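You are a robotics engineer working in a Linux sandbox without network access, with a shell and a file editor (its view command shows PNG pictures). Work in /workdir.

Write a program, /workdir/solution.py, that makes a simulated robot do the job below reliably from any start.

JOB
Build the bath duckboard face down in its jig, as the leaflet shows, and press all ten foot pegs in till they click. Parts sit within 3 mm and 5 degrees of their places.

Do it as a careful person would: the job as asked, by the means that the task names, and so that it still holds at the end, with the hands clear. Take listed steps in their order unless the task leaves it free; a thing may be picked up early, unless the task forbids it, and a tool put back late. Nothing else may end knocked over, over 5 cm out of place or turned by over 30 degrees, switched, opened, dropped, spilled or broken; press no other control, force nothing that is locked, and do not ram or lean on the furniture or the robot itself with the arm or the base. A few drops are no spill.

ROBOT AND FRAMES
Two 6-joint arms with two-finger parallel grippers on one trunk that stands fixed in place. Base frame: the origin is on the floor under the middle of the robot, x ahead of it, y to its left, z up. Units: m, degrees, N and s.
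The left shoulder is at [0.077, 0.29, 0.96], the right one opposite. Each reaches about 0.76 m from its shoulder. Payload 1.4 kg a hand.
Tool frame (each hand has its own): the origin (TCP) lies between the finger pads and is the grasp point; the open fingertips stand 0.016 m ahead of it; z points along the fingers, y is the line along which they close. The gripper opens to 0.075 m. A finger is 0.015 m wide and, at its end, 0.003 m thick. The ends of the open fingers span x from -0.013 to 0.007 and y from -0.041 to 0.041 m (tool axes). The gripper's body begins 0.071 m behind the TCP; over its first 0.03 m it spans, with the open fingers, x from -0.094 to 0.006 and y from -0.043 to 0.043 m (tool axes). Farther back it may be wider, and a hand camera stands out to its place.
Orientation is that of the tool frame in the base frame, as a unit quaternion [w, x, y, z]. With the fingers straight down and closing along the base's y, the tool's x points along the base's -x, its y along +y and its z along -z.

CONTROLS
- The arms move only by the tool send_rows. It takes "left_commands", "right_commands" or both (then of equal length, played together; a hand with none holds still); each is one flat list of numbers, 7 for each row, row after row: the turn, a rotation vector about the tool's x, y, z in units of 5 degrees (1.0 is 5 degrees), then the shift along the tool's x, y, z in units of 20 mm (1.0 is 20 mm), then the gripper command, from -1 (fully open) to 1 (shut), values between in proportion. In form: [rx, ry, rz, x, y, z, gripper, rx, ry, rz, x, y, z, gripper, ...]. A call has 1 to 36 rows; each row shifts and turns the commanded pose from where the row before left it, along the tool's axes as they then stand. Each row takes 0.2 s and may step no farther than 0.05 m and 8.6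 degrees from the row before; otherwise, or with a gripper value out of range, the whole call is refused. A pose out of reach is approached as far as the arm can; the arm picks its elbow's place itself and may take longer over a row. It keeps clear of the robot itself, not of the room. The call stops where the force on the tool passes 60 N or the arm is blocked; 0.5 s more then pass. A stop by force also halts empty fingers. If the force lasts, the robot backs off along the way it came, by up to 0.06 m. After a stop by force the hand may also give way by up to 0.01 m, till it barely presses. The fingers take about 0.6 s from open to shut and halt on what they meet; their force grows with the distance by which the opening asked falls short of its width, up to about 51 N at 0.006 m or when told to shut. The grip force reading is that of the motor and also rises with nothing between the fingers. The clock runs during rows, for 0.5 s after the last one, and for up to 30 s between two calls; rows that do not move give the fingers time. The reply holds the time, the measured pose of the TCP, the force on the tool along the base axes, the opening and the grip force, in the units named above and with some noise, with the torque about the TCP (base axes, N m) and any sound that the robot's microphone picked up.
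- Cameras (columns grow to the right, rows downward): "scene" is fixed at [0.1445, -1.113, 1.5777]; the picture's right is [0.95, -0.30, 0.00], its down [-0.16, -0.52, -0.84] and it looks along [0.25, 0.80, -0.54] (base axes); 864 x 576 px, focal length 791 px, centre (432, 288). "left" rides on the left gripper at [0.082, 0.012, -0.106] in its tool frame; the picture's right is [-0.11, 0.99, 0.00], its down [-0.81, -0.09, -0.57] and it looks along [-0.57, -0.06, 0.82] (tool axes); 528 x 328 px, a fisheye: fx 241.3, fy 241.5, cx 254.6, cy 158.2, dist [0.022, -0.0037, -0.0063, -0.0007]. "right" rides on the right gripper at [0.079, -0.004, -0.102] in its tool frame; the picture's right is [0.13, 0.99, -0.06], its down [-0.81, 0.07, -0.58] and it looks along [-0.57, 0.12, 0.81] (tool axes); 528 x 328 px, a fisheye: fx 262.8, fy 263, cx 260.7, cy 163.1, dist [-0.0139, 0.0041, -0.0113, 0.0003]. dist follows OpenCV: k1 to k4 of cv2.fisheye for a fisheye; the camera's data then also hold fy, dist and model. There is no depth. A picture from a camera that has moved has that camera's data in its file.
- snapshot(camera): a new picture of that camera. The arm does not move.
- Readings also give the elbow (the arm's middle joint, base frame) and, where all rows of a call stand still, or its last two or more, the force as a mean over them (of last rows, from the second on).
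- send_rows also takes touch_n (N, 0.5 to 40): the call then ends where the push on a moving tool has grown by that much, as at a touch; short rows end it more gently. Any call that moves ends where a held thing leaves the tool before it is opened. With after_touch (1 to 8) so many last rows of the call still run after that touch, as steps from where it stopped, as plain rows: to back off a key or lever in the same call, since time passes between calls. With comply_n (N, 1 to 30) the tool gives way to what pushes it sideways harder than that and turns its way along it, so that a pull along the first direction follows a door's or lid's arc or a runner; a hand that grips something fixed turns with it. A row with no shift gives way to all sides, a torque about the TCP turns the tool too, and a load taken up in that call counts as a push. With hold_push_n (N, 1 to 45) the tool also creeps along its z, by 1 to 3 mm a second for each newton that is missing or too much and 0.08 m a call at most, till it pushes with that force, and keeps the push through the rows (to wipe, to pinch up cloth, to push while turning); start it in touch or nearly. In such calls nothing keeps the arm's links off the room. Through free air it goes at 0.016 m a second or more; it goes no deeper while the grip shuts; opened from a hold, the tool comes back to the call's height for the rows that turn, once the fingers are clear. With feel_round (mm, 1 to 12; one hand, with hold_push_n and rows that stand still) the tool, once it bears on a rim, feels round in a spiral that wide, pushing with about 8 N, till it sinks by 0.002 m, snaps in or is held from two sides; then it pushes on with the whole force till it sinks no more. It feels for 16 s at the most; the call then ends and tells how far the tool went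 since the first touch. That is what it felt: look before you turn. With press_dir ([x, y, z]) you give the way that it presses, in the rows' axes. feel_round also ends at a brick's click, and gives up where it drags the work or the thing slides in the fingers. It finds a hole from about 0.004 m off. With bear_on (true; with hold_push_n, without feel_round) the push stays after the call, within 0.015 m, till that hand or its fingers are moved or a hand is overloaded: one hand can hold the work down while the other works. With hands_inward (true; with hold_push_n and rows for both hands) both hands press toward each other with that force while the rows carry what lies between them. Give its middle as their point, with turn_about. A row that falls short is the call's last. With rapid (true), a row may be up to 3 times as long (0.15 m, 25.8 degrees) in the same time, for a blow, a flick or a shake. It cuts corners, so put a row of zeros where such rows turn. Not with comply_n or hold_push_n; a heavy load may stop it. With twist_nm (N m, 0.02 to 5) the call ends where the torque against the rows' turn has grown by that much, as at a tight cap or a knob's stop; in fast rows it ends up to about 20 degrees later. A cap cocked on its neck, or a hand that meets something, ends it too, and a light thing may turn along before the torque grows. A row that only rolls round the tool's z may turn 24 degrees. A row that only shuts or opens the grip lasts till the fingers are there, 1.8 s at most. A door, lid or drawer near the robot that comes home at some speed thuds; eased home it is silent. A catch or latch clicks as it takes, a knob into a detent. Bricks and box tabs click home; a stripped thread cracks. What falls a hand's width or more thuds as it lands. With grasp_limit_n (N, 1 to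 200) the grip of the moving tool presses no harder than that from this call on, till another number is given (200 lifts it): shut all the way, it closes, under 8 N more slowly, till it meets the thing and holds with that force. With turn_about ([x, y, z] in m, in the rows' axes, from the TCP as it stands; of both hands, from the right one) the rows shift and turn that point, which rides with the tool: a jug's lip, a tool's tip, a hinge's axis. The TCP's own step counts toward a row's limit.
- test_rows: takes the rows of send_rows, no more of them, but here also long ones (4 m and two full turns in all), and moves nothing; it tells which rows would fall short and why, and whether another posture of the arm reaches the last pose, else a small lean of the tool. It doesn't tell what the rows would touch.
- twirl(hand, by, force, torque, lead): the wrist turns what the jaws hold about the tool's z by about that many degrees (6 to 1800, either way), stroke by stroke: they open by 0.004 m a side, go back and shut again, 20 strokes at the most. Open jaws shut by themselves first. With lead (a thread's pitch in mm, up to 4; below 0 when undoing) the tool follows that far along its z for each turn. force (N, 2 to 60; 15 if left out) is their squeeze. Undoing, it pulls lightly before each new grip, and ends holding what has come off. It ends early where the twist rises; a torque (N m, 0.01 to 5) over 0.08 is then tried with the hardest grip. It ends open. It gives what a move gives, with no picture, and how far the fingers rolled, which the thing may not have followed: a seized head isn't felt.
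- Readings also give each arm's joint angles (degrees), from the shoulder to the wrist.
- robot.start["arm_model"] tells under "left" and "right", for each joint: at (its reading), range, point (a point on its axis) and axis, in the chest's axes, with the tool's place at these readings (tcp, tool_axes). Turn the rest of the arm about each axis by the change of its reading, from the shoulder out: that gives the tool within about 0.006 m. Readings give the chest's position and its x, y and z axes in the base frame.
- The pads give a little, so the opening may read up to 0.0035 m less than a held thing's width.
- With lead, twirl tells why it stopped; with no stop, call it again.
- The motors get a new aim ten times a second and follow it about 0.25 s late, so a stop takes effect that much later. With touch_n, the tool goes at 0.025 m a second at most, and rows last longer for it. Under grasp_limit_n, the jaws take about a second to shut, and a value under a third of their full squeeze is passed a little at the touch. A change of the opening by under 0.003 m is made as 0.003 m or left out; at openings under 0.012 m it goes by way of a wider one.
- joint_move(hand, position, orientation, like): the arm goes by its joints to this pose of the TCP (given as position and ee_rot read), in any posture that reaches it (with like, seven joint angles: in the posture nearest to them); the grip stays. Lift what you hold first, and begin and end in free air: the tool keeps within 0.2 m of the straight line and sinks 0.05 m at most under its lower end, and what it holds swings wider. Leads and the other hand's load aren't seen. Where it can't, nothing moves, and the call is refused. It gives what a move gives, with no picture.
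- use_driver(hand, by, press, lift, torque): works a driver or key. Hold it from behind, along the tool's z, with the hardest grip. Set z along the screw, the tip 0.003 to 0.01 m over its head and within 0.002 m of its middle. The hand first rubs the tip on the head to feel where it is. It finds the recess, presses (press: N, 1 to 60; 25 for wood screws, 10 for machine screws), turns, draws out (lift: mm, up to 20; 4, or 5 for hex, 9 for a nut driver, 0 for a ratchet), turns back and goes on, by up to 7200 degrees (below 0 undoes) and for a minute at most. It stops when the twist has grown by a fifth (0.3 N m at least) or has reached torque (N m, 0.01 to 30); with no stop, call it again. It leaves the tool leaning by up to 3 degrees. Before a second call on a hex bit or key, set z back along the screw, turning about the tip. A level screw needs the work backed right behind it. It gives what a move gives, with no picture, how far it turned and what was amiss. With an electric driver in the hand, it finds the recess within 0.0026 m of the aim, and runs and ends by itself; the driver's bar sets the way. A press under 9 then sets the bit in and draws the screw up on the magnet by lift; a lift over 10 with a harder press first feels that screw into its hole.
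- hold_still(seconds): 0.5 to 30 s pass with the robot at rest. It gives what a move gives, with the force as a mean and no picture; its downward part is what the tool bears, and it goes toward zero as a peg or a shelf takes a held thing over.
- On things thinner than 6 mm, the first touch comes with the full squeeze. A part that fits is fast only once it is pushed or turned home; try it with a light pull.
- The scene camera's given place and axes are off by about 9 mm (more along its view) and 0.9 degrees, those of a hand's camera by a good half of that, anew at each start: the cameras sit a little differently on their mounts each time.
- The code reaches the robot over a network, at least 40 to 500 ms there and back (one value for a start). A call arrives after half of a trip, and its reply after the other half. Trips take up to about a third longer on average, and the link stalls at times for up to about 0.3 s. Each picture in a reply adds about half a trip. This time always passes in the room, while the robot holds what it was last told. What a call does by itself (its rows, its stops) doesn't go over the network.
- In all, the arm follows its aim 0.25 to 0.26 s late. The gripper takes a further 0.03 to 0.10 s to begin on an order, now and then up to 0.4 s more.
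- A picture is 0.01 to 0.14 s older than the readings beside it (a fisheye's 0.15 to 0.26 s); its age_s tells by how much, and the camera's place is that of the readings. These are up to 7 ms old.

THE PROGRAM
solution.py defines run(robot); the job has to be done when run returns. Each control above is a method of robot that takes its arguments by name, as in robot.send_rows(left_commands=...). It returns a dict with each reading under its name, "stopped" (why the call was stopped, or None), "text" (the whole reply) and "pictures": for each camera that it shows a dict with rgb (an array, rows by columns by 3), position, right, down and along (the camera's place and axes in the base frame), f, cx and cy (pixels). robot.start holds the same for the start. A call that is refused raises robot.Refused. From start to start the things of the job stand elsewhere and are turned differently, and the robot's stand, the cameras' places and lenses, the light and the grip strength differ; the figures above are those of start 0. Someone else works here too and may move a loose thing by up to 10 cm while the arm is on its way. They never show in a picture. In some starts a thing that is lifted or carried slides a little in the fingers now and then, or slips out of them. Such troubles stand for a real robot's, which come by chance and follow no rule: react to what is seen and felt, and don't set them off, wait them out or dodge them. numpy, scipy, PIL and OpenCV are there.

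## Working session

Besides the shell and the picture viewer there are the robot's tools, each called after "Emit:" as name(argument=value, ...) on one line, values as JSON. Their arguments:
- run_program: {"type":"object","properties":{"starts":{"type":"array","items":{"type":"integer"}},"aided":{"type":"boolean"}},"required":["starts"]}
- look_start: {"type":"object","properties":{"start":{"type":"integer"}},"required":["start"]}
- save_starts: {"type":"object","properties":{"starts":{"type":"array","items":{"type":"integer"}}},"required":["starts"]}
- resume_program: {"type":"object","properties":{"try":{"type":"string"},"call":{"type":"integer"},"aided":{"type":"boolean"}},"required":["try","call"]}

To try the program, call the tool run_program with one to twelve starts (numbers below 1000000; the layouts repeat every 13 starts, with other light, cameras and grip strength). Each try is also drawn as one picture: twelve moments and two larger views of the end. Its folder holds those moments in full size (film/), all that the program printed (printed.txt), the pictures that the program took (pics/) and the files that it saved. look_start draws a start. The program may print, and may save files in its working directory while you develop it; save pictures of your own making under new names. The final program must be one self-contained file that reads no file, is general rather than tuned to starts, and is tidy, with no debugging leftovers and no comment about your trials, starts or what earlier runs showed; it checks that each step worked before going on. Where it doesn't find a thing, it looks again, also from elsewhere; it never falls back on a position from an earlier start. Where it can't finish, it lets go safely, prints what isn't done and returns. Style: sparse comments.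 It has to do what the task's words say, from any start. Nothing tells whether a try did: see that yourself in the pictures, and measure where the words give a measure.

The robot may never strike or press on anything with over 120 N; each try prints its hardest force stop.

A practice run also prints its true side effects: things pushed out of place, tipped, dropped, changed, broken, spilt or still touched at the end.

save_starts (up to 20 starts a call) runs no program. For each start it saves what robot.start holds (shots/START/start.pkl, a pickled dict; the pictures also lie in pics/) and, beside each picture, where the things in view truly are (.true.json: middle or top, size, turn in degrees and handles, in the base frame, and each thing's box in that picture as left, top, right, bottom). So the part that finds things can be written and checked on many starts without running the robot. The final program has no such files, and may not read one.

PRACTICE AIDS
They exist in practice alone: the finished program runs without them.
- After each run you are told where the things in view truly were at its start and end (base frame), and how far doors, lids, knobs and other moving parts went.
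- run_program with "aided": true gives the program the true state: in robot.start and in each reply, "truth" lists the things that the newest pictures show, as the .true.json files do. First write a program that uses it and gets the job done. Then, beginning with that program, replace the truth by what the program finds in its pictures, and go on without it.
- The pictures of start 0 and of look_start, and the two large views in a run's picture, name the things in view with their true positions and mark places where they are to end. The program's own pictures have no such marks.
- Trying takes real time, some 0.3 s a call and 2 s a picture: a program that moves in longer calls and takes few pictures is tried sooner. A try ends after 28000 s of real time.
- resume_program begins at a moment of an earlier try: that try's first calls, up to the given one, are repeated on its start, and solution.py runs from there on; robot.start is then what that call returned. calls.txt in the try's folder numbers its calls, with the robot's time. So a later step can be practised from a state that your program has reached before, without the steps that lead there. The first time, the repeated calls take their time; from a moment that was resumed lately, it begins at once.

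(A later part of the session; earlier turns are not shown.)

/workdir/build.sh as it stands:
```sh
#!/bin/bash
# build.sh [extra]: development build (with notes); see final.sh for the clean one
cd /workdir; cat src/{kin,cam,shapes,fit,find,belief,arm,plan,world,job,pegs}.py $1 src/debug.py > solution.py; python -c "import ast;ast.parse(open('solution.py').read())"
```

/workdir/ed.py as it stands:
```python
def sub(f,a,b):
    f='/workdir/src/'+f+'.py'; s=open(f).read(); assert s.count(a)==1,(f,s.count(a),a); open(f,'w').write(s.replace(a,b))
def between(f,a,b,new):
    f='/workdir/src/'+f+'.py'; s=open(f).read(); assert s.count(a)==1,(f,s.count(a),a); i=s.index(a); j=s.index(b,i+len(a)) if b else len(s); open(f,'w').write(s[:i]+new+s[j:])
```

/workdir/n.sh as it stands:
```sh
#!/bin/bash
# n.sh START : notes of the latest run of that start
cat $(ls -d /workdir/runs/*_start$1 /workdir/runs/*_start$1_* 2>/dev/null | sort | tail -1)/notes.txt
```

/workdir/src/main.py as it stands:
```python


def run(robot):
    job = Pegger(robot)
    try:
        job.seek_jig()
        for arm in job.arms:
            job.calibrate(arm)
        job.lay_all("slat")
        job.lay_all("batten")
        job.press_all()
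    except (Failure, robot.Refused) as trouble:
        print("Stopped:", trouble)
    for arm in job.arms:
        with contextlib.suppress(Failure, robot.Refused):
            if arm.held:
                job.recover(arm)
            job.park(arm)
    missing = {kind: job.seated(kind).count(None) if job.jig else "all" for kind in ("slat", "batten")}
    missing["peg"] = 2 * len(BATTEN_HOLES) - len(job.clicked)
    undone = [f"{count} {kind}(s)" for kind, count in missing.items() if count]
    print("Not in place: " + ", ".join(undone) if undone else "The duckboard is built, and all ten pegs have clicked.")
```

Emit:
run_program(starts=[0,1,2,3,4,5,7,8,9,10,11,12])

```text
start 0: the program ran to its end; ended at 1299 s after 453 calls; force stops 0; side effects: none; picture: runs/023_start0/film.png
truly, at the start (base frame, m): duckboard jig middle [0.567, 0.061, 0.767], turned -85.0 degrees; cypress slat middle [0.37, 0.131, 0.751], turned -92.0 degrees; cypress slat middle [0.555, 0.273, 0.759], turned 180.0 degrees; cypress slat middle [0.533, 0.326, 0.759], turned 177.0 degrees; cypress slat middle [0.528, 0.405, 0.759], turned -180.0 degrees; cypress slat middle [0.534, 0.454, 0.759], turned -178.0 degrees; notched batten middle [0.54, -0.126, 0.761], turned 86.0 degrees; notched batten middle [0.46, -0.178, 0.761], turned -88.0 degrees; foot peg middle [0.464, -0.247, 0.772], turned -90.0 degrees; foot peg middle [0.466, -0.292, 0.772], turned 45.0 degrees; foot peg middle [0.467, -0.338, 0.772], turned -88.0 degrees; foot peg middle [0.509, -0.245, 0.772], turned 10.0 degrees; foot peg middle [0.51, -0.291, 0.772], turned -132.0 degrees; foot peg middle [0.512, -0.336, 0.772], turned 178.0 degrees; foot peg middle [0.664, -0.231, 0.76], turned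 121.0 degrees; foot peg middle [0.629, -0.313, 0.76], turned -98.0 degrees
truly, at the end (base frame, m): duckboard jig middle [0.568, 0.062, 0.767], turned -85.0 degrees; cypress slat middle [0.65, 0.069, 0.769], turned -85.0 degrees; cypress slat middle [0.568, 0.062, 0.769], turned 95.0 degrees; cypress slat middle [0.528, 0.058, 0.769], turned 95.0 degrees; cypress slat middle [0.487, 0.054, 0.769], turned 95.0 degrees; cypress slat middle [0.609, 0.065, 0.769], turned 95.0 degrees; notched batten middle [0.574, -0.002, 0.78], turned 95.0 degrees; notched batten middle [0.562, 0.124, 0.78], turned -85.0 degrees; foot peg middle [0.522, 0.121, 0.784], turned -61.0 degrees; foot peg middle [0.614, 0.002, 0.784], turned 70.0 degrees; foot peg middle [0.533, -0.005, 0.784], turned -49.0 degrees; foot peg middle [0.481, 0.117, 0.784], turned 46.0 degrees; foot peg middle [0.574, -0.001, 0.784], turned -101.0 degrees; foot peg middle [0.493, -0.009, 0.783], turned -153.0 degrees; foot peg middle [0.655, 0.006, 0.784], turned -145.0 degrees; foot peg middle [0.603, 0.128, 0.783], turned -135.0 degrees
The duckboard is built, and all ten pegs have clicked.

start 1: the program ran to its end; ended at 1420 s after 535 calls; force stops 0; side effects: none; picture: runs/023_start1/film.png
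truly, at the start (base frame, m): duckboard jig middle [0.559, -0.022, 0.755], turned 5.0 degrees; cypress slat middle [0.572, 0.154, 0.747], turned 175.0 degrees; cypress slat middle [0.56, 0.217, 0.747], turned -178.0 degrees; cypress slat middle [0.57, 0.28, 0.747], turned 1.0 degrees; cypress slat middle [0.571, 0.349, 0.747], turned 177.0 degrees; cypress slat middle [0.574, 0.393, 0.747], turned 178.0 degrees; notched batten middle [0.549, -0.164, 0.749], turned 93.0 degrees; notched batten middle [0.556, -0.234, 0.749], turned 96.0 degrees; foot peg middle [0.458, -0.279, 0.76], turned 37.0 degrees; foot peg middle [0.457, -0.323, 0.76], turned -92.0 degrees; foot peg middle [0.455, -0.367, 0.76], turned -35.0 degrees; foot peg middle [0.502, -0.28, 0.76], turned 60.0 degrees; foot peg middle [0.5, -0.324, 0.76], turned -176.0 degrees; foot peg middle [0.499, -0.368, 0.76], turned 89.0 degrees; foot peg middle [0.628, -0.397, 0.749], turned -9.0 degrees; foot peg middle [0.613, -0.321, 0.749], turned -91.0 degrees
truly, at the end (base frame, m): duckboard jig middle [0.564, -0.02, 0.755], turned 5.0 degrees; cypress slat middle [0.568, -0.059, 0.757], turned -175.0 degrees; cypress slat middle [0.572, -0.099, 0.757], turned -175.0 degrees; cypress slat middle [0.557, 0.059, 0.757], turned 5.0 degrees; cypress slat middle [0.564, -0.02, 0.757], turned -175.0 degrees; cypress slat middle [0.56, 0.02, 0.757], turned -175.0 degrees; notched batten middle [0.625, -0.014, 0.768], turned -175.0 degrees; notched batten middle [0.503, -0.025, 0.768], turned -175.0 degrees; foot peg middle [0.507, -0.065, 0.771], turned 67.0 degrees; foot peg middle [0.5, 0.014, 0.771], turned -53.0 degrees; foot peg middle [0.632, -0.093, 0.771], turned -5.0 degrees; foot peg middle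 [0.503, -0.026, 0.771], turned 94.0 degrees; foot peg middle [0.511, -0.104, 0.771], turned -150.0 degrees; foot peg middle [0.496, 0.053, 0.771], turned 140.0 degrees; foot peg middle [0.625, -0.014, 0.771], turned 146.0 degrees; foot peg middle [0.621, 0.025, 0.771], turned -110.0 degrees
The duckboard is built, and all ten pegs have clicked.

start 2: the program ran to its end; ended at 1555 s after 536 calls; force stops 0; side effects: none; picture: runs/023_start2/film.png
truly, at the start (base frame, m): duckboard jig middle [0.552, -0.105, 0.76], turned -98.0 degrees; cypress slat middle [0.556, 0.065, 0.752], turned 166.0 degrees; cypress slat middle [0.572, 0.126, 0.752], turned 164.0 degrees; cypress slat middle [0.6, 0.183, 0.752], turned -15.0 degrees; cypress slat middle [0.618, 0.235, 0.752], turned 167.0 degrees; cypress slat middle [0.623, 0.284, 0.752], turned 166.0 degrees; notched batten middle [0.409, -0.242, 0.754], turned -118.0 degrees; notched batten middle [0.464, -0.326, 0.754], turned 76.0 degrees; foot peg middle [0.362, -0.36, 0.764], turned 61.0 degrees; foot peg middle [0.351, -0.404, 0.764], turned -104.0 degrees; foot peg middle [0.32, -0.444, 0.764], turned 119.0 degrees; foot peg middle [0.405, -0.371, 0.764], turned 71.0 degrees; foot peg middle [0.394, -0.415, 0.764], turned -19.0 degrees; foot peg middle [0.383, -0.459, 0.764], turned 108.0 degrees; foot peg middle [0.435, -0.513, 0.753], turned -73.0 degrees; foot peg middle [0.41, -0.542, 0.746], turned -137.0 degrees
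truly, at the end (base frame, m): duckboard jig middle [0.553, -0.106, 0.76], turned -98.0 degrees; cypress slat middle [0.633, -0.117, 0.761], turned -98.0 degrees; cypress slat middle [0.593, -0.111, 0.761], turned 82.0 degrees; cypress slat middle [0.553, -0.105, 0.761], turned -98.0 degrees; cypress slat middle [0.473, -0.094, 0.761], turned 82.0 degrees; cypress slat middle [0.513, -0.1, 0.761], turned 82.0 degrees; notched batten middle [0.562, -0.043, 0.773], turned -98.0 degrees; notched batten middle [0.544, -0.167, 0.773], turned 82.0 degrees; foot peg middle [0.544, -0.167, 0.776], turned 87.0 degrees; foot peg middle [0.505, -0.162, 0.776], turned -79.0 degrees; foot peg middle [0.482, -0.032, 0.776], turned -161.0 degrees; foot peg middle [0.522, -0.038, 0.776], turned 121.0 degrees; foot peg middle [0.584, -0.173, 0.776], turned 11.0 degrees; foot peg middle [0.465, -0.156, 0.776], turned 142.0 degrees; foot peg middle [0.561, -0.043, 0.776], turned 130.0 degrees; foot peg middle [0.642, -0.055, 0.776], turned -165.0 degrees
The duckboard is built, and all ten pegs have clicked.

start 3: the program ran to its end; ended at 1592 s after 571 calls; force stops 0; side effects: none; picture: runs/023_start3/film.png
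truly, at the start (base frame, m): duckboard jig middle [0.531, 0.046, 0.76], turned -89.0 degrees; cypress slat middle [0.541, 0.241, 0.752], turned 178.0 degrees; cypress slat middle [0.541, 0.295, 0.752], turned 175.0 degrees; cypress slat middle [0.554, 0.354, 0.752], turned 175.0 degrees; cypress slat middle [0.543, 0.417, 0.752], turned -7.0 degrees; cypress slat middle [0.551, 0.47, 0.752], turned 172.0 degrees; notched batten middle [0.514, -0.129, 0.754], turned 93.0 degrees; notched batten middle [0.483, -0.18, 0.754], turned -89.0 degrees; foot peg middle [0.398, -0.23, 0.764], turned 77.0 degrees; foot peg middle [0.394, -0.277, 0.764], turned -137.0 degrees; foot peg middle [0.391, -0.323, 0.764], turned -61.0 degrees; foot peg middle [0.444, -0.234, 0.764], turned -13.0 degrees; foot peg middle [0.44, -0.28, 0.764], turned -65.0 degrees; foot peg middle [0.436, -0.327, 0.764], turned -20.0 degrees; foot peg middle [0.585, -0.232, 0.753], turned 87.0 degrees; foot peg middle [0.505, -0.367, 0.753], turned -154.0 degrees
truly, at the end (base frame, m): duckboard jig middle [0.534, 0.046, 0.76], turned -89.0 degrees; cypress slat middle [0.451, 0.045, 0.761], turned 91.0 degrees; cypress slat middle [0.493, 0.045, 0.761], turned 91.0 degrees; cypress slat middle [0.576, 0.046, 0.761], turned 91.0 degrees; cypress slat middle [0.618, 0.047, 0.761], turned -89.0 degrees; cypress slat middle [0.534, 0.046, 0.761], turned 91.0 degrees; notched batten middle [0.534, 0.111, 0.773], turned 91.0 degrees; notched batten middle [0.535, -0.019, 0.773], turned -89.0 degrees; foot peg middle [0.492, 0.11, 0.776], turned 113.0 degrees; foot peg middle [0.493, -0.019, 0.776], turned -112.0 degrees; foot peg middle [0.45, 0.109, 0.776], turned -10.0 degrees; foot peg middle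 [0.619, -0.018, 0.776], turned 8.0 degrees; foot peg middle [0.452, -0.02, 0.776], turned -37.0 degrees; foot peg middle [0.535, -0.019, 0.776], turned 16.0 degrees; foot peg middle [0.534, 0.11, 0.777], turned 14.0 degrees; foot peg middle [0.617, 0.111, 0.776], turned 154.0 degrees
The duckboard is built, and all ten pegs have clicked.

start 4: the program ran to its end; ended at 2347 s after 1174 calls; force stops 0; side effects: none; picture: runs/023_start4/film.png
truly, at the start (base frame, m): duckboard jig middle [0.484, 0.167, 0.763], turned -84.0 degrees; cypress slat middle [0.459, 0.333, 0.755], turned 179.0 degrees; cypress slat middle [0.472, 0.397, 0.755], turned 10.0 degrees; cypress slat middle [0.449, 0.446, 0.755], turned -172.0 degrees; cypress slat middle [0.441, 0.502, 0.755], turned -178.0 degrees; cypress slat middle [0.404, 0.556, 0.755], turned 3.0 degrees; notched batten middle [0.498, 0.001, 0.757], turned 96.0 degrees; notched batten middle [0.516, -0.045, 0.757], turned 97.0 degrees; foot peg middle [0.44, -0.121, 0.767], turned 165.0 degrees; foot peg middle [0.446, -0.164, 0.767], turned -111.0 degrees; foot peg middle [0.459, -0.227, 0.767], turned 173.0 degrees; foot peg middle [0.469, -0.085, 0.756], turned 31.0 degrees; foot peg middle [0.489, -0.158, 0.767], turned 158.0 degrees; foot peg middle [0.495, -0.201, 0.767], turned 79.0 degrees; foot peg middle [0.652, -0.082, 0.756], turned 136.0 degrees; foot peg middle [0.544, -0.244, 0.751], turned -58.0 degrees
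truly, at the end (base frame, m): duckboard jig middle [0.528, 0.159, 0.763], turned -84.0 degrees; cypress slat middle [0.459, 0.333, 0.755], turned 179.0 degrees; cypress slat middle [0.563, 0.172, 0.767], turned -83.0 degrees; cypress slat middle [0.449, 0.447, 0.755], turned -172.0 degrees; cypress slat middle [0.441, 0.503, 0.755], turned -178.0 degrees; cypress slat middle [0.403, 0.557, 0.755], turned 3.0 degrees; notched batten middle [0.497, 0.002, 0.757], turned 96.0 degrees; notched batten middle [0.515, -0.044, 0.757], turned 97.0 degrees; foot peg middle [0.439, -0.12, 0.767], turned 165.0 degrees; foot peg middle [0.446, -0.164, 0.767], turned -111.0 degrees; foot peg middle [0.466, -0.263, 0.756], turned -180.0 degrees; foot peg middle [0.468, -0.083, 0.756], turned 115.0 degrees; foot peg middle [0.488, -0.157, 0.767], turned 158.0 degrees; foot peg middle [0.495, -0.201, 0.767], turned 79.0 degrees; foot peg middle [0.651, -0.082, 0.756], turned -149.0 degrees; foot peg middle [0.651, -0.131, 0.756], turned 144.0 degrees
Stopped: not every slat is seated
Not in place: 5 slat(s), 2 batten(s), 10 peg(s)

start 5: the program ran to its end; ended at 2277 s after 809 calls; force stops 0; side effects: none; picture: runs/023_start5/film.png
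truly, at the start (base frame, m): duckboard jig middle [0.504, 0.227, 0.757], turned -66.0 degrees; cypress slat middle [0.444, 0.397, 0.749], turned -171.0 degrees; cypress slat middle [0.423, 0.451, 0.749], turned -166.0 degrees; cypress slat middle [0.416, 0.497, 0.749], turned 16.0 degrees; cypress slat middle [0.389, 0.568, 0.749], turned -165.0 degrees; cypress slat middle [0.395, 0.618, 0.749], turned -164.0 degrees; notched batten middle [0.324, 0.06, 0.744], turned -174.0 degrees; notched batten middle [0.531, -0.008, 0.751], turned 102.0 degrees; foot peg middle [0.439, -0.076, 0.761], turned -31.0 degrees; foot peg middle [0.452, -0.127, 0.761], turned -54.0 degrees; foot peg middle [0.459, -0.158, 0.761], turned -19.0 degrees; foot peg middle [0.498, -0.052, 0.762], turned 39.0 degrees; foot peg middle [0.509, -0.095, 0.762], turned -16.0 degrees; foot peg middle [0.525, -0.158, 0.761], turned 144.0 degrees; foot peg middle [0.646, -0.032, 0.751], turned -106.0 degrees; foot peg middle [0.651, -0.105, 0.751], turned 157.0 degrees
truly, at the end (base frame, m): duckboard jig middle [0.507, 0.228, 0.757], turned -66.0 degrees; cypress slat middle [0.579, 0.259, 0.759], turned 114.0 degrees; cypress slat middle [0.543, 0.243, 0.759], turned 114.0 degrees; cypress slat middle [0.507, 0.228, 0.759], turned -66.0 degrees; cypress slat middle [0.434, 0.196, 0.759], turned 114.0 degrees; cypress slat middle [0.471, 0.212, 0.759], turned 114.0 degrees; notched batten middle [0.532, 0.172, 0.77], turned -66.0 degrees; notched batten middle [0.482, 0.283, 0.77], turned 114.0 degrees; foot peg middle [0.446, 0.268, 0.773], turned -41.0 degrees; foot peg middle [0.483, 0.284, 0.774], turned -11.0 degrees; foot peg middle [0.459, 0.14, 0.773], turned 14.0 degrees; foot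 peg middle [0.518, 0.299, 0.773], turned 78.0 degrees; foot peg middle [0.41, 0.252, 0.773], turned 15.0 degrees; foot peg middle [0.495, 0.156, 0.774], turned 176.0 degrees; foot peg middle [0.568, 0.187, 0.773], turned -128.0 degrees; foot peg middle [0.532, 0.172, 0.779], turned -137.0 degrees
Not in place: 3 peg(s)

start 7: the program ran to its end; ended at 579 s after 192 calls; force stops 0; side effects: none; picture: runs/023_start7/film.png
truly, at the start (base frame, m): duckboard jig middle [0.534, 0.099, 0.764], turned -95.0 degrees; cypress slat middle [0.525, 0.31, 0.755], turned 6.0 degrees; cypress slat middle [0.511, 0.364, 0.755], turned -178.0 degrees; cypress slat middle [0.519, 0.418, 0.755], turned -175.0 degrees; cypress slat middle [0.506, 0.483, 0.755], turned -3.0 degrees; cypress slat middle [0.424, 0.529, 0.755], turned -2.0 degrees; notched batten middle [0.286, -0.043, 0.749], turned -54.0 degrees; notched batten middle [0.535, -0.103, 0.757], turned 96.0 degrees; foot peg middle [0.414, -0.186, 0.767], turned -77.0 degrees; foot peg middle [0.438, -0.221, 0.768], turned -88.0 degrees; foot peg middle [0.44, -0.267, 0.768], turned 126.0 degrees; foot peg middle [0.481, -0.172, 0.768], turned 11.0 degrees; foot peg middle [0.483, -0.219, 0.768], turned 98.0 degrees; foot peg middle [0.485, -0.265, 0.768], turned -120.0 degrees; foot peg middle [0.64, -0.14, 0.757], turned 122.0 degrees; foot peg middle [0.608, -0.177, 0.757], turned 176.0 degrees
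truly, at the end (base frame, m): duckboard jig middle [0.534, 0.099, 0.764], turned -95.0 degrees; cypress slat middle [0.525, 0.31, 0.755], turned 6.0 degrees; cypress slat middle [0.511, 0.364, 0.755], turned -178.0 degrees; cypress slat middle [0.519, 0.418, 0.755], turned -175.0 degrees; cypress slat middle [0.506, 0.483, 0.755], turned -3.0 degrees; cypress slat middle [0.424, 0.529, 0.755], turned -2.0 degrees; notched batten middle [0.286, -0.043, 0.749], turned -54.0 degrees; notched batten middle [0.535, -0.103, 0.757], turned 96.0 degrees; foot peg middle [0.414, -0.186, 0.767], turned -77.0 degrees; foot peg middle [0.438, -0.221, 0.768], turned -88.0 degrees; foot peg middle [0.44, -0.267, 0.768], turned 126.0 degrees; foot peg middle [0.481, -0.172, 0.768], turned 11.0 degrees; foot peg middle [0.483, -0.219, 0.768], turned 98.0 degrees; foot peg middle [0.485, -0.265, 0.768], turned -120.0 degrees; foot peg middle [0.64, -0.14, 0.757], turned 122.0 degrees; foot peg middle [0.608, -0.177, 0.757], turned 176.0 degrees
Stopped: not every slat is seated
Not in place: 5 slat(s), 2 batten(s), 10 peg(s)

start 8: the program ran to its end; ended at 3882 s after 1028 calls; force stops 0; side effects: none; picture: runs/023_start8/film.png
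truly, at the start (base frame, m): duckboard jig middle [0.5, 0.181, 0.753], turned -85.0 degrees; cypress slat middle [0.446, 0.358, 0.745], turned -165.0 degrees; cypress slat middle [0.437, 0.414, 0.745], turned 10.0 degrees; cypress slat middle [0.434, 0.461, 0.745], turned -169.0 degrees; cypress slat middle [0.418, 0.521, 0.745], turned -168.0 degrees; cypress slat middle [0.412, 0.584, 0.745], turned -172.0 degrees; notched batten middle [0.495, -0.006, 0.747], turned 100.0 degrees; notched batten middle [0.304, 0.027, 0.739], turned 175.0 degrees; foot peg middle [0.418, -0.108, 0.758], turned 4.0 degrees; foot peg middle [0.425, -0.152, 0.758], turned 70.0 degrees; foot peg middle [0.431, -0.196, 0.758], turned -159.0 degrees; foot peg middle [0.462, -0.101, 0.758], turned -141.0 degrees; foot peg middle [0.468, -0.146, 0.758], turned -130.0 degrees; foot peg middle [0.475, -0.19, 0.758], turned 155.0 degrees; foot peg middle [0.648, -0.087, 0.747], turned 69.0 degrees; foot peg middle [0.587, -0.05, 0.747], turned -45.0 degrees
truly, at the end (base frame, m): duckboard jig middle [0.501, 0.182, 0.753], turned -85.0 degrees; cypress slat middle [0.422, 0.175, 0.755], turned 95.0 degrees; cypress slat middle [0.462, 0.179, 0.755], turned -85.0 degrees; cypress slat middle [0.502, 0.182, 0.755], turned 95.0 degrees; cypress slat middle [0.542, 0.185, 0.755], turned 95.0 degrees; cypress slat middle [0.582, 0.188, 0.755], turned -85.0 degrees; notched batten middle [0.496, 0.244, 0.766], turned 95.0 degrees; notched batten middle [0.507, 0.121, 0.766], turned -85.0 degrees; foot peg middle [0.457, 0.241, 0.769], turned 45.0 degrees; foot peg middle [0.45, 0.165, 0.767], turned 136.0 degrees; foot peg middle [0.577, 0.25, 0.769], turned 159.0 degrees; foot peg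 middle [0.434, 0.145, 0.777], turned 144.0 degrees; foot peg middle [0.293, 0.086, 0.739], turned 5.0 degrees; foot peg middle [0.467, 0.117, 0.769], turned -147.0 degrees; foot peg middle [0.536, 0.247, 0.769], turned 179.0 degrees; blue pyjama top middle [0.406, 0.757, 0.765], its own corners (two of the hem, then the upper outer ends) [[0.452, 0.667, 0.734], [0.442, 0.758, 0.732], [0.468, 0.836, 0.735], [0.317, 0.71, 0.732]], the middle of its top edge [0.353, 0.845, 0.741], 23% lying open
Not in place: 3 peg(s)

start 9: the program ran to its end; ended at 1555 s after 503 calls; force stops 0; side effects: none; picture: runs/023_start9/film.png
truly, at the start (base frame, m): duckboard jig middle [0.559, 0.102, 0.754], turned -163.0 degrees; cypress slat middle [0.536, 0.286, 0.745], turned -173.0 degrees; cypress slat middle [0.538, 0.338, 0.745], turned -176.0 degrees; cypress slat middle [0.536, 0.396, 0.745], turned -177.0 degrees; cypress slat middle [0.531, 0.449, 0.745], turned -174.0 degrees; cypress slat middle [0.519, 0.502, 0.745], turned -172.0 degrees; notched batten middle [0.584, -0.081, 0.747], turned 104.0 degrees; notched batten middle [0.588, -0.145, 0.747], turned 100.0 degrees; foot peg middle [0.516, -0.199, 0.758], turned 69.0 degrees; foot peg middle [0.522, -0.245, 0.758], turned -104.0 degrees; foot peg middle [0.511, -0.301, 0.758], turned -12.0 degrees; foot peg middle [0.56, -0.193, 0.758], turned 80.0 degrees; foot peg middle [0.567, -0.238, 0.758], turned -58.0 degrees; foot peg middle [0.574, -0.284, 0.758], turned -96.0 degrees; foot peg middle [0.706, -0.238, 0.747], turned -31.0 degrees; foot peg middle [0.635, -0.302, 0.747], turned 169.0 degrees
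truly, at the end (base frame, m): duckboard jig middle [0.56, 0.102, 0.754], turned -163.0 degrees; cypress slat middle [0.548, 0.142, 0.755], turned -163.0 degrees; cypress slat middle [0.572, 0.062, 0.755], turned -163.0 degrees; cypress slat middle [0.56, 0.102, 0.755], turned -163.0 degrees; cypress slat middle [0.584, 0.022, 0.755], turned -163.0 degrees; cypress slat middle [0.536, 0.181, 0.755], turned -163.0 degrees; notched batten middle [0.498, 0.083, 0.767], turned -163.0 degrees; notched batten middle [0.622, 0.12, 0.767], turned -163.0 degrees; foot peg middle [0.598, 0.199, 0.771], turned 114.0 degrees; foot peg middle [0.523, 0.004, 0.77], turned -80.0 degrees; foot peg middle [0.475, 0.163, 0.77], turned 39.0 degrees; foot peg middle [0.487, 0.123, 0.771], turned 116.0 degrees; foot peg middle [0.511, 0.044, 0.771], turned -28.0 degrees; foot peg middle [0.499, 0.083, 0.771], turned -57.0 degrees; foot peg middle [0.61, 0.16, 0.771], turned -161.0 degrees; foot peg middle [0.622, 0.12, 0.771], turned 174.0 degrees
The duckboard is built, and all ten pegs have clicked.

start 10: the program ran to its end; ended at 1350 s after 450 calls; force stops 0; side effects: none; picture: runs/023_start10/film.png
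truly, at the start (base frame, m): duckboard jig middle [0.533, 0.249, 0.759], turned -67.0 degrees; cypress slat middle [0.48, 0.435, 0.751], turned -173.0 degrees; cypress slat middle [0.427, 0.476, 0.751], turned -167.0 degrees; cypress slat middle [0.484, 0.553, 0.751], turned -174.0 degrees; cypress slat middle [0.468, 0.599, 0.751], turned -173.0 degrees; cypress slat middle [0.45, 0.657, 0.751], turned -175.0 degrees; notched batten middle [0.376, 0.177, 0.749], turned 5.0 degrees; notched batten middle [0.535, 0.029, 0.753], turned 96.0 degrees; foot peg middle [0.443, -0.036, 0.764], turned 64.0 degrees; foot peg middle [0.449, -0.081, 0.764], turned -83.0 degrees; foot peg middle [0.454, -0.127, 0.764], turned -8.0 degrees; foot peg middle [0.487, -0.031, 0.764], turned -81.0 degrees; foot peg middle [0.493, -0.076, 0.764], turned 70.0 degrees; foot peg middle [0.487, -0.143, 0.764], turned 41.0 degrees; foot peg middle [0.614, -0.055, 0.753], turned 147.0 degrees; foot peg middle [0.542, -0.142, 0.753], turned -95.0 degrees
truly, at the end (base frame, m): duckboard jig middle [0.534, 0.249, 0.759], turned -67.0 degrees; cypress slat middle [0.572, 0.265, 0.761], turned 113.0 degrees; cypress slat middle [0.61, 0.281, 0.761], turned -67.0 degrees; cypress slat middle [0.534, 0.249, 0.761], turned 113.0 degrees; cypress slat middle [0.497, 0.234, 0.761], turned 113.0 degrees; cypress slat middle [0.459, 0.218, 0.761], turned 113.0 degrees; notched batten middle [0.559, 0.192, 0.772], turned 113.0 degrees; notched batten middle [0.51, 0.308, 0.772], turned 113.0 degrees; foot peg middle [0.435, 0.276, 0.775], turned 99.0 degrees; foot peg middle [0.472, 0.292, 0.776], turned -33.0 degrees; foot peg middle [0.548, 0.323, 0.776], turned 42.0 degrees; foot peg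 middle [0.521, 0.176, 0.776], turned -56.0 degrees; foot peg middle [0.51, 0.307, 0.775], turned 110.0 degrees; foot peg middle [0.585, 0.339, 0.776], turned 97.0 degrees; foot peg middle [0.634, 0.223, 0.776], turned 96.0 degrees; foot peg middle [0.559, 0.191, 0.776], turned 157.0 degrees
The duckboard is built, and all ten pegs have clicked.

start 11: the program ran to its end; ended at 2657 s after 886 calls; force stops 0; side effects: duckboard board was pushed out of place; picture: runs/023_start11/film.png
truly, at the start (base frame, m): duckboard jig middle [0.513, 0.11, 0.754], turned -90.0 degrees; cypress slat middle [0.521, 0.273, 0.746], turned 178.0 degrees; cypress slat middle [0.449, 0.328, 0.746], turned 3.0 degrees; cypress slat middle [0.503, 0.381, 0.746], turned -177.0 degrees; cypress slat middle [0.494, 0.437, 0.746], turned -174.0 degrees; cypress slat middle [0.498, 0.492, 0.746], turned -177.0 degrees; notched batten middle [0.469, -0.082, 0.748], turned -78.0 degrees; notched batten middle [0.34, 0.07, 0.74], turned 23.0 degrees; foot peg middle [0.437, -0.18, 0.758], turned -90.0 degrees; foot peg middle [0.439, -0.223, 0.758], turned -69.0 degrees; foot peg middle [0.441, -0.267, 0.758], turned 131.0 degrees; foot peg middle [0.48, -0.178, 0.758], turned -31.0 degrees; foot peg middle [0.482, -0.221, 0.758], turned -50.0 degrees; foot peg middle [0.484, -0.265, 0.758], turned 131.0 degrees; foot peg middle [0.632, -0.178, 0.747], turned -160.0 degrees; foot peg middle [0.654, -0.128, 0.747], turned 144.0 degrees
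truly, at the end (base frame, m): duckboard jig middle [0.511, -0.041, 0.754], turned -85.0 degrees; foot peg middle [0.616, -0.301, 0.754], turned 126.0 degrees; blue pyjama top middle [0.507, 0.675, 0.766], its own corners (two of the hem, then the upper outer ends) [[0.544, 0.58, 0.735], [0.542, 0.672, 0.733], [0.576, 0.747, 0.736], [0.413, 0.637, 0.733]], the middle of its top edge [0.462, 0.768, 0.743], 23% lying open
Not in place: 1 peg(s)

start 12: the program ran to its end; ended at 2051 s after 656 calls; force stops 0; side effects: none; picture: runs/023_start12/film.png
truly, at the start (base frame, m): duckboard jig middle [0.528, 0.011, 0.754], turned -102.0 degrees; cypress slat middle [0.567, 0.183, 0.746], turned 168.0 degrees; cypress slat middle [0.587, 0.256, 0.746], turned 167.0 degrees; cypress slat middle [0.59, 0.306, 0.746], turned 166.0 degrees; cypress slat middle [0.604, 0.361, 0.746], turned -9.0 degrees; cypress slat middle [0.618, 0.417, 0.746], turned 166.0 degrees; notched batten middle [0.472, -0.152, 0.748], turned 78.0 degrees; notched batten middle [0.459, -0.191, 0.748], turned 75.0 degrees; foot peg middle [0.363, -0.228, 0.758], turned 57.0 degrees; foot peg middle [0.353, -0.271, 0.758], turned 22.0 degrees; foot peg middle [0.342, -0.315, 0.758], turned -66.0 degrees; foot peg middle [0.406, -0.238, 0.758], turned 146.0 degrees; foot peg middle [0.395, -0.282, 0.758], turned -34.0 degrees; foot peg middle [0.385, -0.325, 0.758], turned -14.0 degrees; foot peg middle [0.411, -0.394, 0.74], turned -29.0 degrees; foot peg middle [0.451, -0.402, 0.74], turned -152.0 degrees
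truly, at the end (base frame, m): duckboard jig middle [0.529, 0.011, 0.754], turned -102.0 degrees; cypress slat middle [0.45, 0.027, 0.755], turned 78.0 degrees; cypress slat middle [0.607, -0.005, 0.755], turned 78.0 degrees; cypress slat middle [0.568, 0.003, 0.755], turned 78.0 degrees; cypress slat middle [0.529, 0.011, 0.755], turned -102.0 degrees; cypress slat middle [0.49, 0.019, 0.755], turned 78.0 degrees; notched batten middle [0.516, -0.05, 0.771], turned -102.0 degrees; notched batten middle [0.541, 0.072, 0.767], turned 78.0 degrees; foot peg middle [0.438, -0.033, 0.771], turned 52.0 degrees; foot peg middle [0.463, 0.088, 0.77], turned -9.0 degrees; foot peg middle [0.542, 0.072, 0.77], turned 168.0 degrees; foot peg middle [0.502, 0.08, 0.77], turned 168.0 degrees
The duckboard is built, and all ten pegs have clicked.
```

```bash
cd /workdir
./n.sh 7 | cut -c1-170 | head -60
```

```text
c4 t10 p0   jig scene 1.00 373 [-0.36 0.07 -0.00 -5.4 10.7 33.1] 0.90
c13 t40 p1 mount left [0.02 -0.44 0.62 -3.3 3.2 -0.20] [0.89 0.88 0.86 0.91]
c13 t40 p1   jig left 0.95 284 [-4.2 -0.25 1.4 -5.9 -16.2 12.7] 5.44
c13 t40 p2   jig left 0.91 176 [-0.48 -0.12 0.25 0.42 -3.7 1.9] 13.73
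c13 t40 p3   jig left 0.80 221 [-0.35 0.02 0.15 3.0 -3.2 -0.05] 125.96
c13 t40 p4   jig left 0.89 201 [-0.06 -1.1 0.23 4.8 -4.3 -3.0] 102.86
c16 t51 p5   jig left 0.47 157 [0.30 2.7 0.01 -6.3 0.88 8.5] 25.09
c18 t56 p6   jig left 0.47 155 [0.28 2.8 0.12 -6.4 0.69 8.1] 27.07
c20 t60 p7   jig left 0.42 141 [0.33 2.7 -0.10 -6.8 0.84 8.3] 24.54
c32 t106 p8 mount right [-0.07 0.05 -0.26 -0.79 4.8 -4.9] [0.70 0.89 0.94 0.88]
c32 t106 p8   jig right 0.91 221 [-0.47 0.50 4.1 12.9 0.30 27.1] 13.35
c32 t106 p9   jig right 0.96 204 [0.59 -0.07 0.18 -1.4 -1.2 2.7] 7.74
c32 t106 p10   jig right 0.87 202 [-0.09 0.11 -0.00 -2.5 2.0 3.0] 60.99
c32 t106 p11   jig right 0.90 198 [0.04 0.10 0.03 -0.07 0.18 0.88] 4.52
c35 t118 p12   jig right 0.80 241 [0.07 -0.28 0.09 6.4 -6.1 7.9] 22.20
c38 t128 p13   jig right 0.92 175 [-0.17 0.12 0.17 0.93 -2.0 1.8] 3.65
c41 t139 p14   jig right 0.85 257 [0.10 0.08 -0.19 -0.41 -3.1 2.8] 6.88
c43 t146 p15   jig scene 1.00 373 [-0.06 0.02 -0.00 -0.07 0.17 0.41] 0.34
c43 t146 p16 block 0.83 48 [502.6 -222.2 758.8] -178.17
c43 t146 p16 found batten [279.8 -43.5 745.8] 35.85 1.00
c43 t146 p16 found batten [533.7 -105.6 747.6] 5.58 1.00
c43 t146 p16 found slat [519.6 422.7 746.0] 4.14 1.00
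c43 t146 p16 found slat [525.2 312.7 746.1] 5.40 1.00
c43 t146 p16 found slat [511.1 367.4 746.2] -178.01 1.00
c43 t146 p16 found slat [423.8 535.8 746.1] 177.92 1.00
c43 t146 p16 found slat [506.8 488.2 746.3] 176.93 0.99
c43 t146 p16 plan slat 0 left 3.61 0 tilt -5.00 along -0.01 roll 12.00
c45 t156 p16   jig left 0.36 50 [-0.06 -0.78 0.65 7.0 -8.8 -5.1] 12.02
c45 t156 p17   refit slat 0.44 29 [-1.1 0.12 -0.63 -0.30 9.6 -8.9]
c45 t156 p17 FAILED it is not where it was 39.00
c49 t164 p17   jig scene 1.00 373 [-0.03 0.01 -0.00 -0.03 0.07 0.17] 0.11
c49 t164 p18 found batten [279.8 -43.4 745.9] 35.82 1.00
c49 t164 p18 found batten [533.6 -105.6 747.5] 5.56 1.00
c49 t164 p18 found slat [519.6 422.7 745.9] 4.13 1.00
c49 t164 p18 found slat [525.2 312.7 746.0] 5.43 1.00
c49 t164 p18 found slat [511.1 367.5 746.2] -177.99 1.00
c49 t164 p18 found slat [423.8 535.8 746.1] 177.93 1.00
c49 t164 p18 found slat [506.9 488.3 746.2] 176.88 0.99
c49 t164 p18 plan slat 0 left 3.61 0 tilt -5.00 along -0.01 roll 12.00
c51 t173 p18   jig left 0.38 52 [-0.21 -0.87 0.68 7.8 -9.9 -5.3] 14.07
c51 t173 p19   refit slat 0.42 28 [-0.84 -0.03 -0.60 0.47 8.2 -8.0]
c51 t173 p19 FAILED it is not where it was 38.00
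c55 t181 p19   jig scene 1.00 373 [-0.02 0.01 -0.00 -0.02 0.05 0.12] 0.06
c55 t181 p20 found batten [279.9 -43.4 745.7] 35.82 1.00
c55 t181 p20 found batten [533.5 -105.5 747.6] 5.57 1.00
c55 t181 p20 found slat [519.6 422.7 746.0] 4.12 1.00
c55 t181 p20 found slat [525.2 312.7 746.0] 5.41 1.00
c55 t181 p20 found slat [511.1 367.4 746.2] -177.99 1.00
c55 t181 p20 found slat [423.8 535.8 746.1] 177.92 1.00
c55 t181 p20 found slat [506.8 488.1 746.6] 176.90 0.99
c55 t181 p20 plan slat 0 left 3.61 0 tilt -5.00 along -0.01 roll 12.00
c57 t190 p20   jig left 0.38 51 [-0.25 -0.80 0.77 7.8 -10.6 -4.5] 14.33
c57 t190 p21   refit slat 0.42 28 [-0.86 0.19 -0.59 2.0 9.2 -8.7]
c57 t190 p21 FAILED it is not where it was 38.00
c61 t199 p21   jig scene 1.00 373 [-0.02 0.01 -0.00 -0.01 0.03 0.07] 0.04
c61 t199 p22 found batten [279.9 -43.4 745.8] 35.83 1.00
c61 t199 p22 found batten [533.6 -105.5 747.4] 5.55 1.00
c61 t199 p22 found slat [519.6 422.7 746.0] 4.13 1.00
c61 t199 p22 found slat [525.2 312.7 746.0] 5.42 1.00
c61 t199 p22 found slat [511.1 367.4 746.2] -178.01 1.00
```

```bash
cd /workdir && ./n.sh 4 | cut -c1-150 | head -90
```

```text
c4 t6 p0   jig scene 0.91 247 [-0.28 -0.43 -0.01 27.2 33.2 -30.5] 1.36
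c12 t32 p1 mount left [0.47 -0.20 -0.22 2.5 2.2 -0.87] [0.92 0.86 0.86 0.89]
c12 t32 p1   jig left 0.92 268 [2.2 -1.1 2.0 -3.1 4.3 10.8] 2.57
c12 t32 p2   jig left 0.92 158 [0.26 -0.09 -0.12 -0.41 -0.06 0.09] 1.77
c12 t32 p3   jig left 0.91 205 [-0.06 0.11 0.00 1.2 -0.46 -0.07] 6.63
c12 t32 p4   jig left 0.93 234 [0.18 -0.12 -0.02 -1.6 -1.1 -0.76] 14.37
c15 t44 p5   jig left 0.66 217 [0.50 -0.06 0.10 -2.8 1.2 0.87] 3.89
c18 t55 p6   jig left 0.68 46 [-0.10 -0.14 0.10 0.62 -0.85 -0.87] 0.61
c21 t66 p7   jig left 0.65 137 [0.04 -0.15 0.12 -0.08 0.47 0.37] 0.46
c33 t110 p8 mount right [-0.08 -0.19 -0.50 4.4 1.4 -2.2] [0.92 0.82 0.91 0.89]
c33 t110 p8   jig right 0.95 278 [0.54 -0.99 -2.8 15.2 12.4 4.3] 5.06
c33 t110 p9   jig right 0.98 253 [-0.91 -0.33 0.13 -4.5 -0.34 -1.4] 10.19
c33 t110 p10   jig right 0.95 221 [-0.07 -0.11 -0.00 0.05 0.47 -0.56] 3.66
c33 t110 p11   jig right 0.13 33 [-0.00 -0.05 0.00 0.27 0.01 -0.45] 1.05
c36 t122 p12   jig right 0.37 114 [-0.01 -0.02 -0.91 9.2 10.5 -0.68] 23.13
c38 t128 p13   jig right 0.38 121 [-0.06 0.03 -0.99 8.2 8.7 -1.8] 15.77
c40 t133 p14   jig right 0.41 131 [-0.08 0.09 -0.98 8.8 9.1 -0.94] 17.24
c43 t143 p15   jig scene 0.19 49 [0.05 -0.02 -0.01 0.13 0.06 0.21] 0.36
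c43 t143 p16 block 0.60 35 [455.5 484.6 773.4] -170.18
c43 t143 p16 found slat [465.1 403.6 762.0] 10.25 1.00
c43 t143 p16 found slat [395.6 561.4 762.0] 3.80 1.00
c43 t143 p16 found slat [442.5 452.3 761.9] -170.79 1.00
c43 t143 p16 found slat [433.6 507.7 761.8] 2.70 1.00
c43 t143 p16 found slat [453.7 338.5 761.9] 0.06 1.00
c43 t143 p16 plan slat 4 left 0.38 0 tilt 10.00 along -0.00 roll 0.00
c45 t151 p16   jig left 0.19 36 [0.64 0.20 0.32 -4.3 4.2 -0.82] 13.99
c45 t151 p17   refit slat 0.95 69 [-0.43 0.07 -0.32 -0.65 0.69 0.50]
c46 t156 p17 at grasp [-0.07 -0.32 0.06 -1.9 0.18 -1.2] open 45.93
c47 t158 p17 closed 29.30 29.93
c50 t167 p17   jig left 0.07 9 [0.14 0.14 0.08 -0.74 0.99 -0.86] 1.41
c50 t167 p18   refit slat 0.88 49 [0.39 -0.33 0.05 -0.04 0.16 -0.48]
c52 t171 p18   jig left 0.12 13 [0.25 0.09 0.08 -0.54 1.5 -0.92] 2.03
c52 t171 p19   refit slat 0.84 47 [0.01 -0.13 0.03 0.08 0.04 -0.13]
c52 t171 p19 miss [-0.65 0.04 0.04 -0.91 -2.9 5.9]
c54 t174 p19   jig left 0.09 10 [0.20 0.10 0.07 -0.63 1.2 -0.74] 1.40
c54 t174 p20   refit slat 0.86 48 [0.01 0.14 -0.02 -0.10 -0.03 0.15]
c54 t174 p20 miss [-0.21 0.13 0.05 -0.94 -1.3 11.4]
c56 t179 p20   jig left 0.14 14 [0.12 0.20 0.03 -1.6 1.0 -0.97] 2.23
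c56 t179 p21   refit slat 0.85 47 [-0.01 0.13 -0.07 0.11 0.04 -0.10]
c56 t179 p21 miss [1.5 0.29 0.11 1.5 3.7 3.7]
c58 t182 p21   jig left 0.10 10 [0.04 0.22 0.02 -1.4 0.41 -1.2] 1.99
c58 t182 p22   refit slat 0.84 47 [-0.01 0.07 0.02 -0.02 0.00 -0.03]
c58 t182 p22 miss [1.7 0.27 0.25 -1.7 1.3 3.5]
c60 t186 p22   jig left 0.09 9 [0.15 0.12 0.03 -0.71 1.0 -0.86] 1.32
c60 t186 p23   refit slat 0.86 48 [-0.00 0.09 0.00 0.05 0.00 0.05]
c60 t186 p23 miss [1.7 0.28 0.03 -0.26 2.5 3.9]
c62 t189 p23   jig left 0.09 9 [0.04 0.26 0.05 -1.7 0.57 -1.4] 2.85
c62 t189 p24   refit slat 0.86 48 [0.00 0.05 -0.00 0.10 0.00 -0.03]
c62 t189 p24 miss [1.9 0.05 0.07 0.09 1.4 3.8]
c64 t192 p24   jig left 0.08 8 [0.10 0.17 0.02 -1.0 0.69 -0.99] 1.47
c64 t192 p25   refit slat 0.86 48 [0.00 -0.06 -0.02 -0.03 -0.00 -0.06]
c64 t192 p25 miss [0.93 -0.16 -0.21 1.00 -1.7 3.9]
c66 t196 p25   jig left 0.10 11 [0.19 -0.04 0.10 0.21 1.4 -0.19] 0.86
c66 t196 p26   refit slat 0.82 46 [0.00 0.02 0.04 0.06 -0.01 0.01]
c66 t196 p26 miss [-0.07 0.06 0.02 -1.9 -1.2 8.6]
c68 t200 p26   jig left 0.07 8 [0.08 0.15 0.03 -1.0 0.64 -0.82] 1.07
c68 t200 p27   refit slat 0.84 47 [0.00 0.06 -0.04 0.03 0.04 0.00]
c68 t200 p27 miss [-0.16 0.04 0.12 -1.1 -0.66 9.0]
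c70 t204 p27   jig left 0.11 11 [0.08 0.17 0.11 -1.5 1.1 -1.0] 1.99
c70 t204 p28   refit slat 0.84 46 [0.01 -0.08 -0.04 0.14 -0.05 -0.23]
c70 t204 p28 miss [1.1 0.01 -0.00 0.46 4.6 3.4]
c72 t208 p28   jig left 0.12 12 [0.11 0.16 0.24 -1.9 1.6 -0.95] 2.89
c72 t208 p29   refit slat 0.84 46 [-0.01 0.06 0.01 -0.06 -0.03 0.10]
c72 t208 p29 miss [2.1 0.60 -0.05 -1.4 4.4 2.6]
c74 t211 p29   jig left 0.09 9 [0.01 0.13 0.08 -1.3 0.70 -0.65] 1.00
c74 t211 p30   refit slat 0.84 46 [0.01 0.07 -0.02 0.00 -0.01 -0.04]
c74 t211 p30 miss [2.3 0.42 -0.24 1.1 3.8 3.0]
c76 t215 p30   jig left 0.09 9 [-0.01 0.19 0.06 -1.5 0.42 -1.1] 1.72
c76 t215 p31   refit slat 0.86 48 [0.01 0.08 0.02 -0.06 0.01 0.08]
c76 t215 p31 miss [1.5 0.06 0.69 0.64 0.45 3.5]
c78 t218 p31   jig left 0.08 8 [0.10 0.14 0.05 -0.96 0.96 -0.86] 1.26
c78 t218 p32   refit slat 0.86 48 [0.00 0.12 -0.01 -0.09 -0.00 0.15]
c78 t218 p32 miss [0.78 -0.13 -0.84 0.52 0.05 4.1]
c80 t222 p32   jig left 0.07 7 [-0.17 -0.08 -0.12 0.33 -1.4 0.66] 1.16
c80 t222 p33   refit slat 0.84 47 [0.00 0.06 0.02 -0.03 0.05 -0.03]
c80 t222 p33 miss [0.25 0.08 0.09 0.30 1.4 15.0]
c82 t227 p33   jig left 0.11 11 [0.14 0.14 0.19 -0.84 1.6 -1.1] 2.18
c82 t227 p34   refit slat 0.85 47 [-0.00 0.08 0.02 -0.03 -0.03 0.08]
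c82 t227 p34 miss [1.1 0.49 0.02 0.06 3.7 3.5]
c84 t230 p34   jig left 0.08 8 [0.13 0.17 0.09 -1.2 1.4 -1.1] 2.06
c84 t230 p35   refit slat 0.84 47 [0.00 -0.06 -0.00 0.10 -0.01 -0.19]
c84 t230 p35 miss [1.4 -0.24 -0.12 2.2 -0.26 4.0]
c86 t234 p35   jig left 0.07 8 [-0.14 -0.06 0.12 0.56 -0.57 0.66] 0.74
c86 t234 p36   refit slat 0.86 48 [0.00 0.01 -0.02 0.03 -0.01 -0.03]
c86 t234 p36 miss [0.80 -0.20 0.26 -1.4 -0.77 3.4]
c88 t237 p36   jig left 0.10 10 [0.14 0.21 0.05 -1.6 1.3 -1.2] 2.45
c88 t237 p37   refit slat 0.84 47 [0.01 -0.01 0.01 0.02 0.01 -0.05]
c88 t237 p37 miss [0.50 -0.21 -0.21 1.5 0.75 3.8]
c90 t241 p37   jig left 0.09 9 [0.16 0.23 0.02 -1.9 1.4 -1.4] 3.21
c90 t241 p38   refit slat 0.86 48 [0.01 0.13 0.06 0.00 0.03 0.01]
```

```bash
cd /workdir && for s in 0 1 2 3 4 5 7 8 9 10 11 12; do echo -n "$s: "; ./n.sh $s | head -18 | awk '/jig/{printf "%s/%.0f ", $6, $NF} /mount/{printf "| "}'; ./n.sh $s | tail -1; done; for s in 0 1 2 3 4 5 7 8 9 10 11 12; do ./n.sh $s | grep mount | cut -d' ' -f4-; done; cat show.py; ls runs/023_start7 runs/023_start7/pics | head -30; python show.py 7 3 1 - 1:7
```

```text
0: 0.87/2 | 0.94/8 0.96/10 0.93/5 0.97/26 0.75/11 0.73/9 0.89/12 | 1.00/3 0.96/2 0.95/5 0.97/3 0.85/2 0.96/1 0.88/1 0.88/0 c453 t1299 p106 real 2371.75 cpu 141.44
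1: 1.00/0 | 0.97/0 0.94/2 0.91/5 0.94/1 0.76/1 0.74/2 0.77/1 | 0.97/3 0.95/2 0.93/11 0.96/5 0.77/1 0.95/1 0.77/0 1.00/0 c535 t1420 p105 real 2883.00 cpu 153.40
2: 0.94/1 | 0.94/7 0.94/4 0.90/2 1.00/4 0.77/1 0.84/2 0.78/0 | 0.91/3 1.00/9 0.93/3 0.93/16 0.82/1 0.89/7 0.80/4 0.95/0 c536 t1555 p123 real 2720.20 cpu 167.82
3: 0.94/2 | 0.75/10 0.78/18 0.77/3 0.80/6 0.65/3 0.84/2 0.64/4 | 0.98/6 0.98/3 0.95/9 0.97/6 0.81/3 0.97/0 0.81/2 0.95/1 c571 t1592 p131 real 3202.54 cpu 177.76
4: 0.91/1 | 0.92/3 0.92/2 0.91/7 0.93/14 0.66/4 0.68/1 0.65/0 | 0.95/5 0.98/10 0.95/4 0.13/1 0.37/23 0.38/16 0.41/17 0.19/0 c1174 t2347 p530 real 5079.39 cpu 93.93
5: 0.91/5 | 0.95/5 0.98/5 0.94/39 0.99/12 0.81/11 0.94/3 0.85/2 | 0.98/5 0.99/4 0.89/97 0.95/4 0.89/5 0.96/2 0.83/1 0.91/2 c809 t2277 p165 real 3816.87 cpu 241.29
7: 1.00/1 | 0.95/5 0.91/14 0.80/126 0.89/103 0.47/25 0.47/27 0.42/25 | 0.91/13 0.96/8 0.87/61 0.90/5 0.80/22 0.92/4 0.85/7 1.00/0 c192 t579 p65 real 519.46 cpu 42.25
8: 0.93/1 | 0.97/2 0.95/2 0.92/4 1.00/20 0.80/2 0.88/4 0.89/1 | 0.94/9 0.98/70 0.86/48 0.88/11 0.79/17 0.84/15 0.90/31 0.93/1 c1028 t3881 p208 real 4705.39 cpu 517.31
9: 1.00/2 | 0.91/3 0.97/3 0.98/4 0.95/6 0.77/7 0.68/2 0.88/0 | 0.94/5 0.95/11 0.91/3 0.90/5 0.85/4 0.80/3 0.88/1 1.00/0 c503 t1555 p111 real 2598.00 cpu 139.22
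10: 0.98/0 | 0.95/2 1.00/2 0.92/5 1.00/5 0.79/2 0.91/3 0.88/1 | 0.96/4 0.95/5 0.95/1 0.96/9 0.94/2 0.81/3 0.93/1 0.97/0 c450 t1350 p101 real 2442.64 cpu 150.12
11: 0.93/2 | 0.93/4 0.94/2 0.90/47 0.92/35 0.69/10 0.89/6 0.87/3 | 1.00/5 0.97/1 0.94/1 0.95/2 0.82/5 0.78/1 0.79/1 0.92/0 c886 t2657 p215 real 3967.07 cpu 434.82
12: 0.89/1 | 0.95/5 0.95/5 0.95/4 0.98/33 0.84/2 0.97/0 0.96/1 | 0.93/2 0.99/4 0.97/20 0.94/24 0.77/3 0.89/2 0.91/2 0.88/1 c656 t2051 p148 real 3578.91 cpu 234.89
mount left [-0.09 -0.12 0.11 -2.1 0.31 3.9] [0.91 0.88 0.88 0.83]
mount right [0.34 0.03 0.13 3.6 4.2 -10.0] [0.92 0.91 0.92 0.92]
mount left [-0.07 -0.17 0.02 -4.6 2.9 -7.5] [0.84 0.89 0.92 0.88]
mount right [-0.32 0.17 -0.15 8.1 -0.53 -8.1] [0.86 0.89 0.86 0.83]
mount left [0.45 0.34 0.08 -2.7 -0.46 1.0] [0.91 0.88 0.85 0.89]
mount right [0.36 -0.13 -0.51 -0.73 2.8 1.0] [0.94 0.88 0.88 0.80]
mount left [0.08 -0.06 -0.02 2.1 8.2 -7.2] [0.91 0.88 0.85 0.83]
mount right [0.17 -0.02 0.06 2.2 6.2 -0.55] [0.77 0.77 0.86 0.83]
mount left [0.47 -0.20 -0.22 2.5 2.2 -0.87] [0.92 0.86 0.86 0.89]
mount right [-0.08 -0.19 -0.50 4.4 1.4 -2.2] [0.92 0.82 0.91 0.89]
mount left [-0.34 -0.37 0.18 2.3 0.39 -3.5] [0.95 0.92 0.92 0.94]
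mount right [0.23 -0.28 -0.08 -5.8 0.51 3.6] [0.91 0.92 0.82 0.82]
mount left [0.02 -0.44 0.62 -3.3 3.2 -0.20] [0.89 0.88 0.86 0.91]
mount right [-0.07 0.05 -0.26 -0.79 4.8 -4.9] [0.70 0.89 0.94 0.88]
mount left [0.20 -0.01 0.34 2.1 -2.2 2.6] [0.86 0.86 0.88 0.85]
mount right [0.27 0.27 -0.21 -3.1 4.6 9.2] [0.91 0.86 0.85 0.85]
mount left [-0.10 -0.17 0.04 -4.7 2.9 6.4] [0.89 0.91 0.85 0.80]
mount right [-0.05 -0.40 -0.04 -3.7 1.9 -5.0] [0.94 0.94 0.91 0.89]
mount left [-0.13 -0.42 0.21 -0.85 -2.7 2.9] [0.94 0.79 0.88 0.91]
mount right [0.11 -0.62 -0.09 1.1 4.6 -7.0] [0.80 0.85 0.86 0.88]
mount left [0.17 -0.01 -0.15 -8.6 1.3 9.6] [0.94 0.88 0.89 0.88]
mount right [0.35 0.04 -0.54 0.53 -2.2 -3.8] [0.86 0.86 0.88 0.86]
mount left [-0.56 -0.06 -0.04 -1.1 -2.6 -5.8] [0.86 0.80 0.89 0.82]
mount right [0.48 -0.17 0.09 -5.2 2.2 4.7] [0.91 0.88 0.86 0.85]
# show.py START|RUNDIR cols zoom [c(rop)|r(aw)|-] pic numbers...
from dev import *
K=kept(sys.argv[1]); z=float(sys.argv[3]); o=sys.argv[4]; ims=[]
for a in sys.argv[5:]:
  for i in (range(int(a.split(':')[0]),min(len(K),int(a.split(':')[1])+1)) if ':' in a else [int(a)]):
    v,th,s=K[i][:3]; im=draw(v,[] if 'r' in o else [(shape_of(k,s),T) for k,T in th],z)
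    if v.dist is None: im=cv2.resize(im,None,fx=.57,fy=.57,interpolation=cv2.INTER_AREA)
    if 'c' in o: im=im[int(80*z):int(240*z),int(165*z):int(355*z)]
    im=im.copy(); cv2.putText(im,str(i),(4,20),0,.7,(0,255,0),2); ims.append(im)
mont(ims,'v/a.png',int(sys.argv[2]))
runs/023_start7:
calls.txt
film
film.png
kept.pkl
notes.txt
pics
printed.txt
solution.py

runs/023_start7/pics:
000_left.json
000_left.png
000_right.json
000_right.png
000_scene.json
000_scene.png
004_scene.json
004_scene.png
005_scene.json
005_scene.png
009_left.json
009_left.png
012_left.json
012_left.png
015_left.json
015_left.png
018_left.json
018_left.png
022_left.json
```

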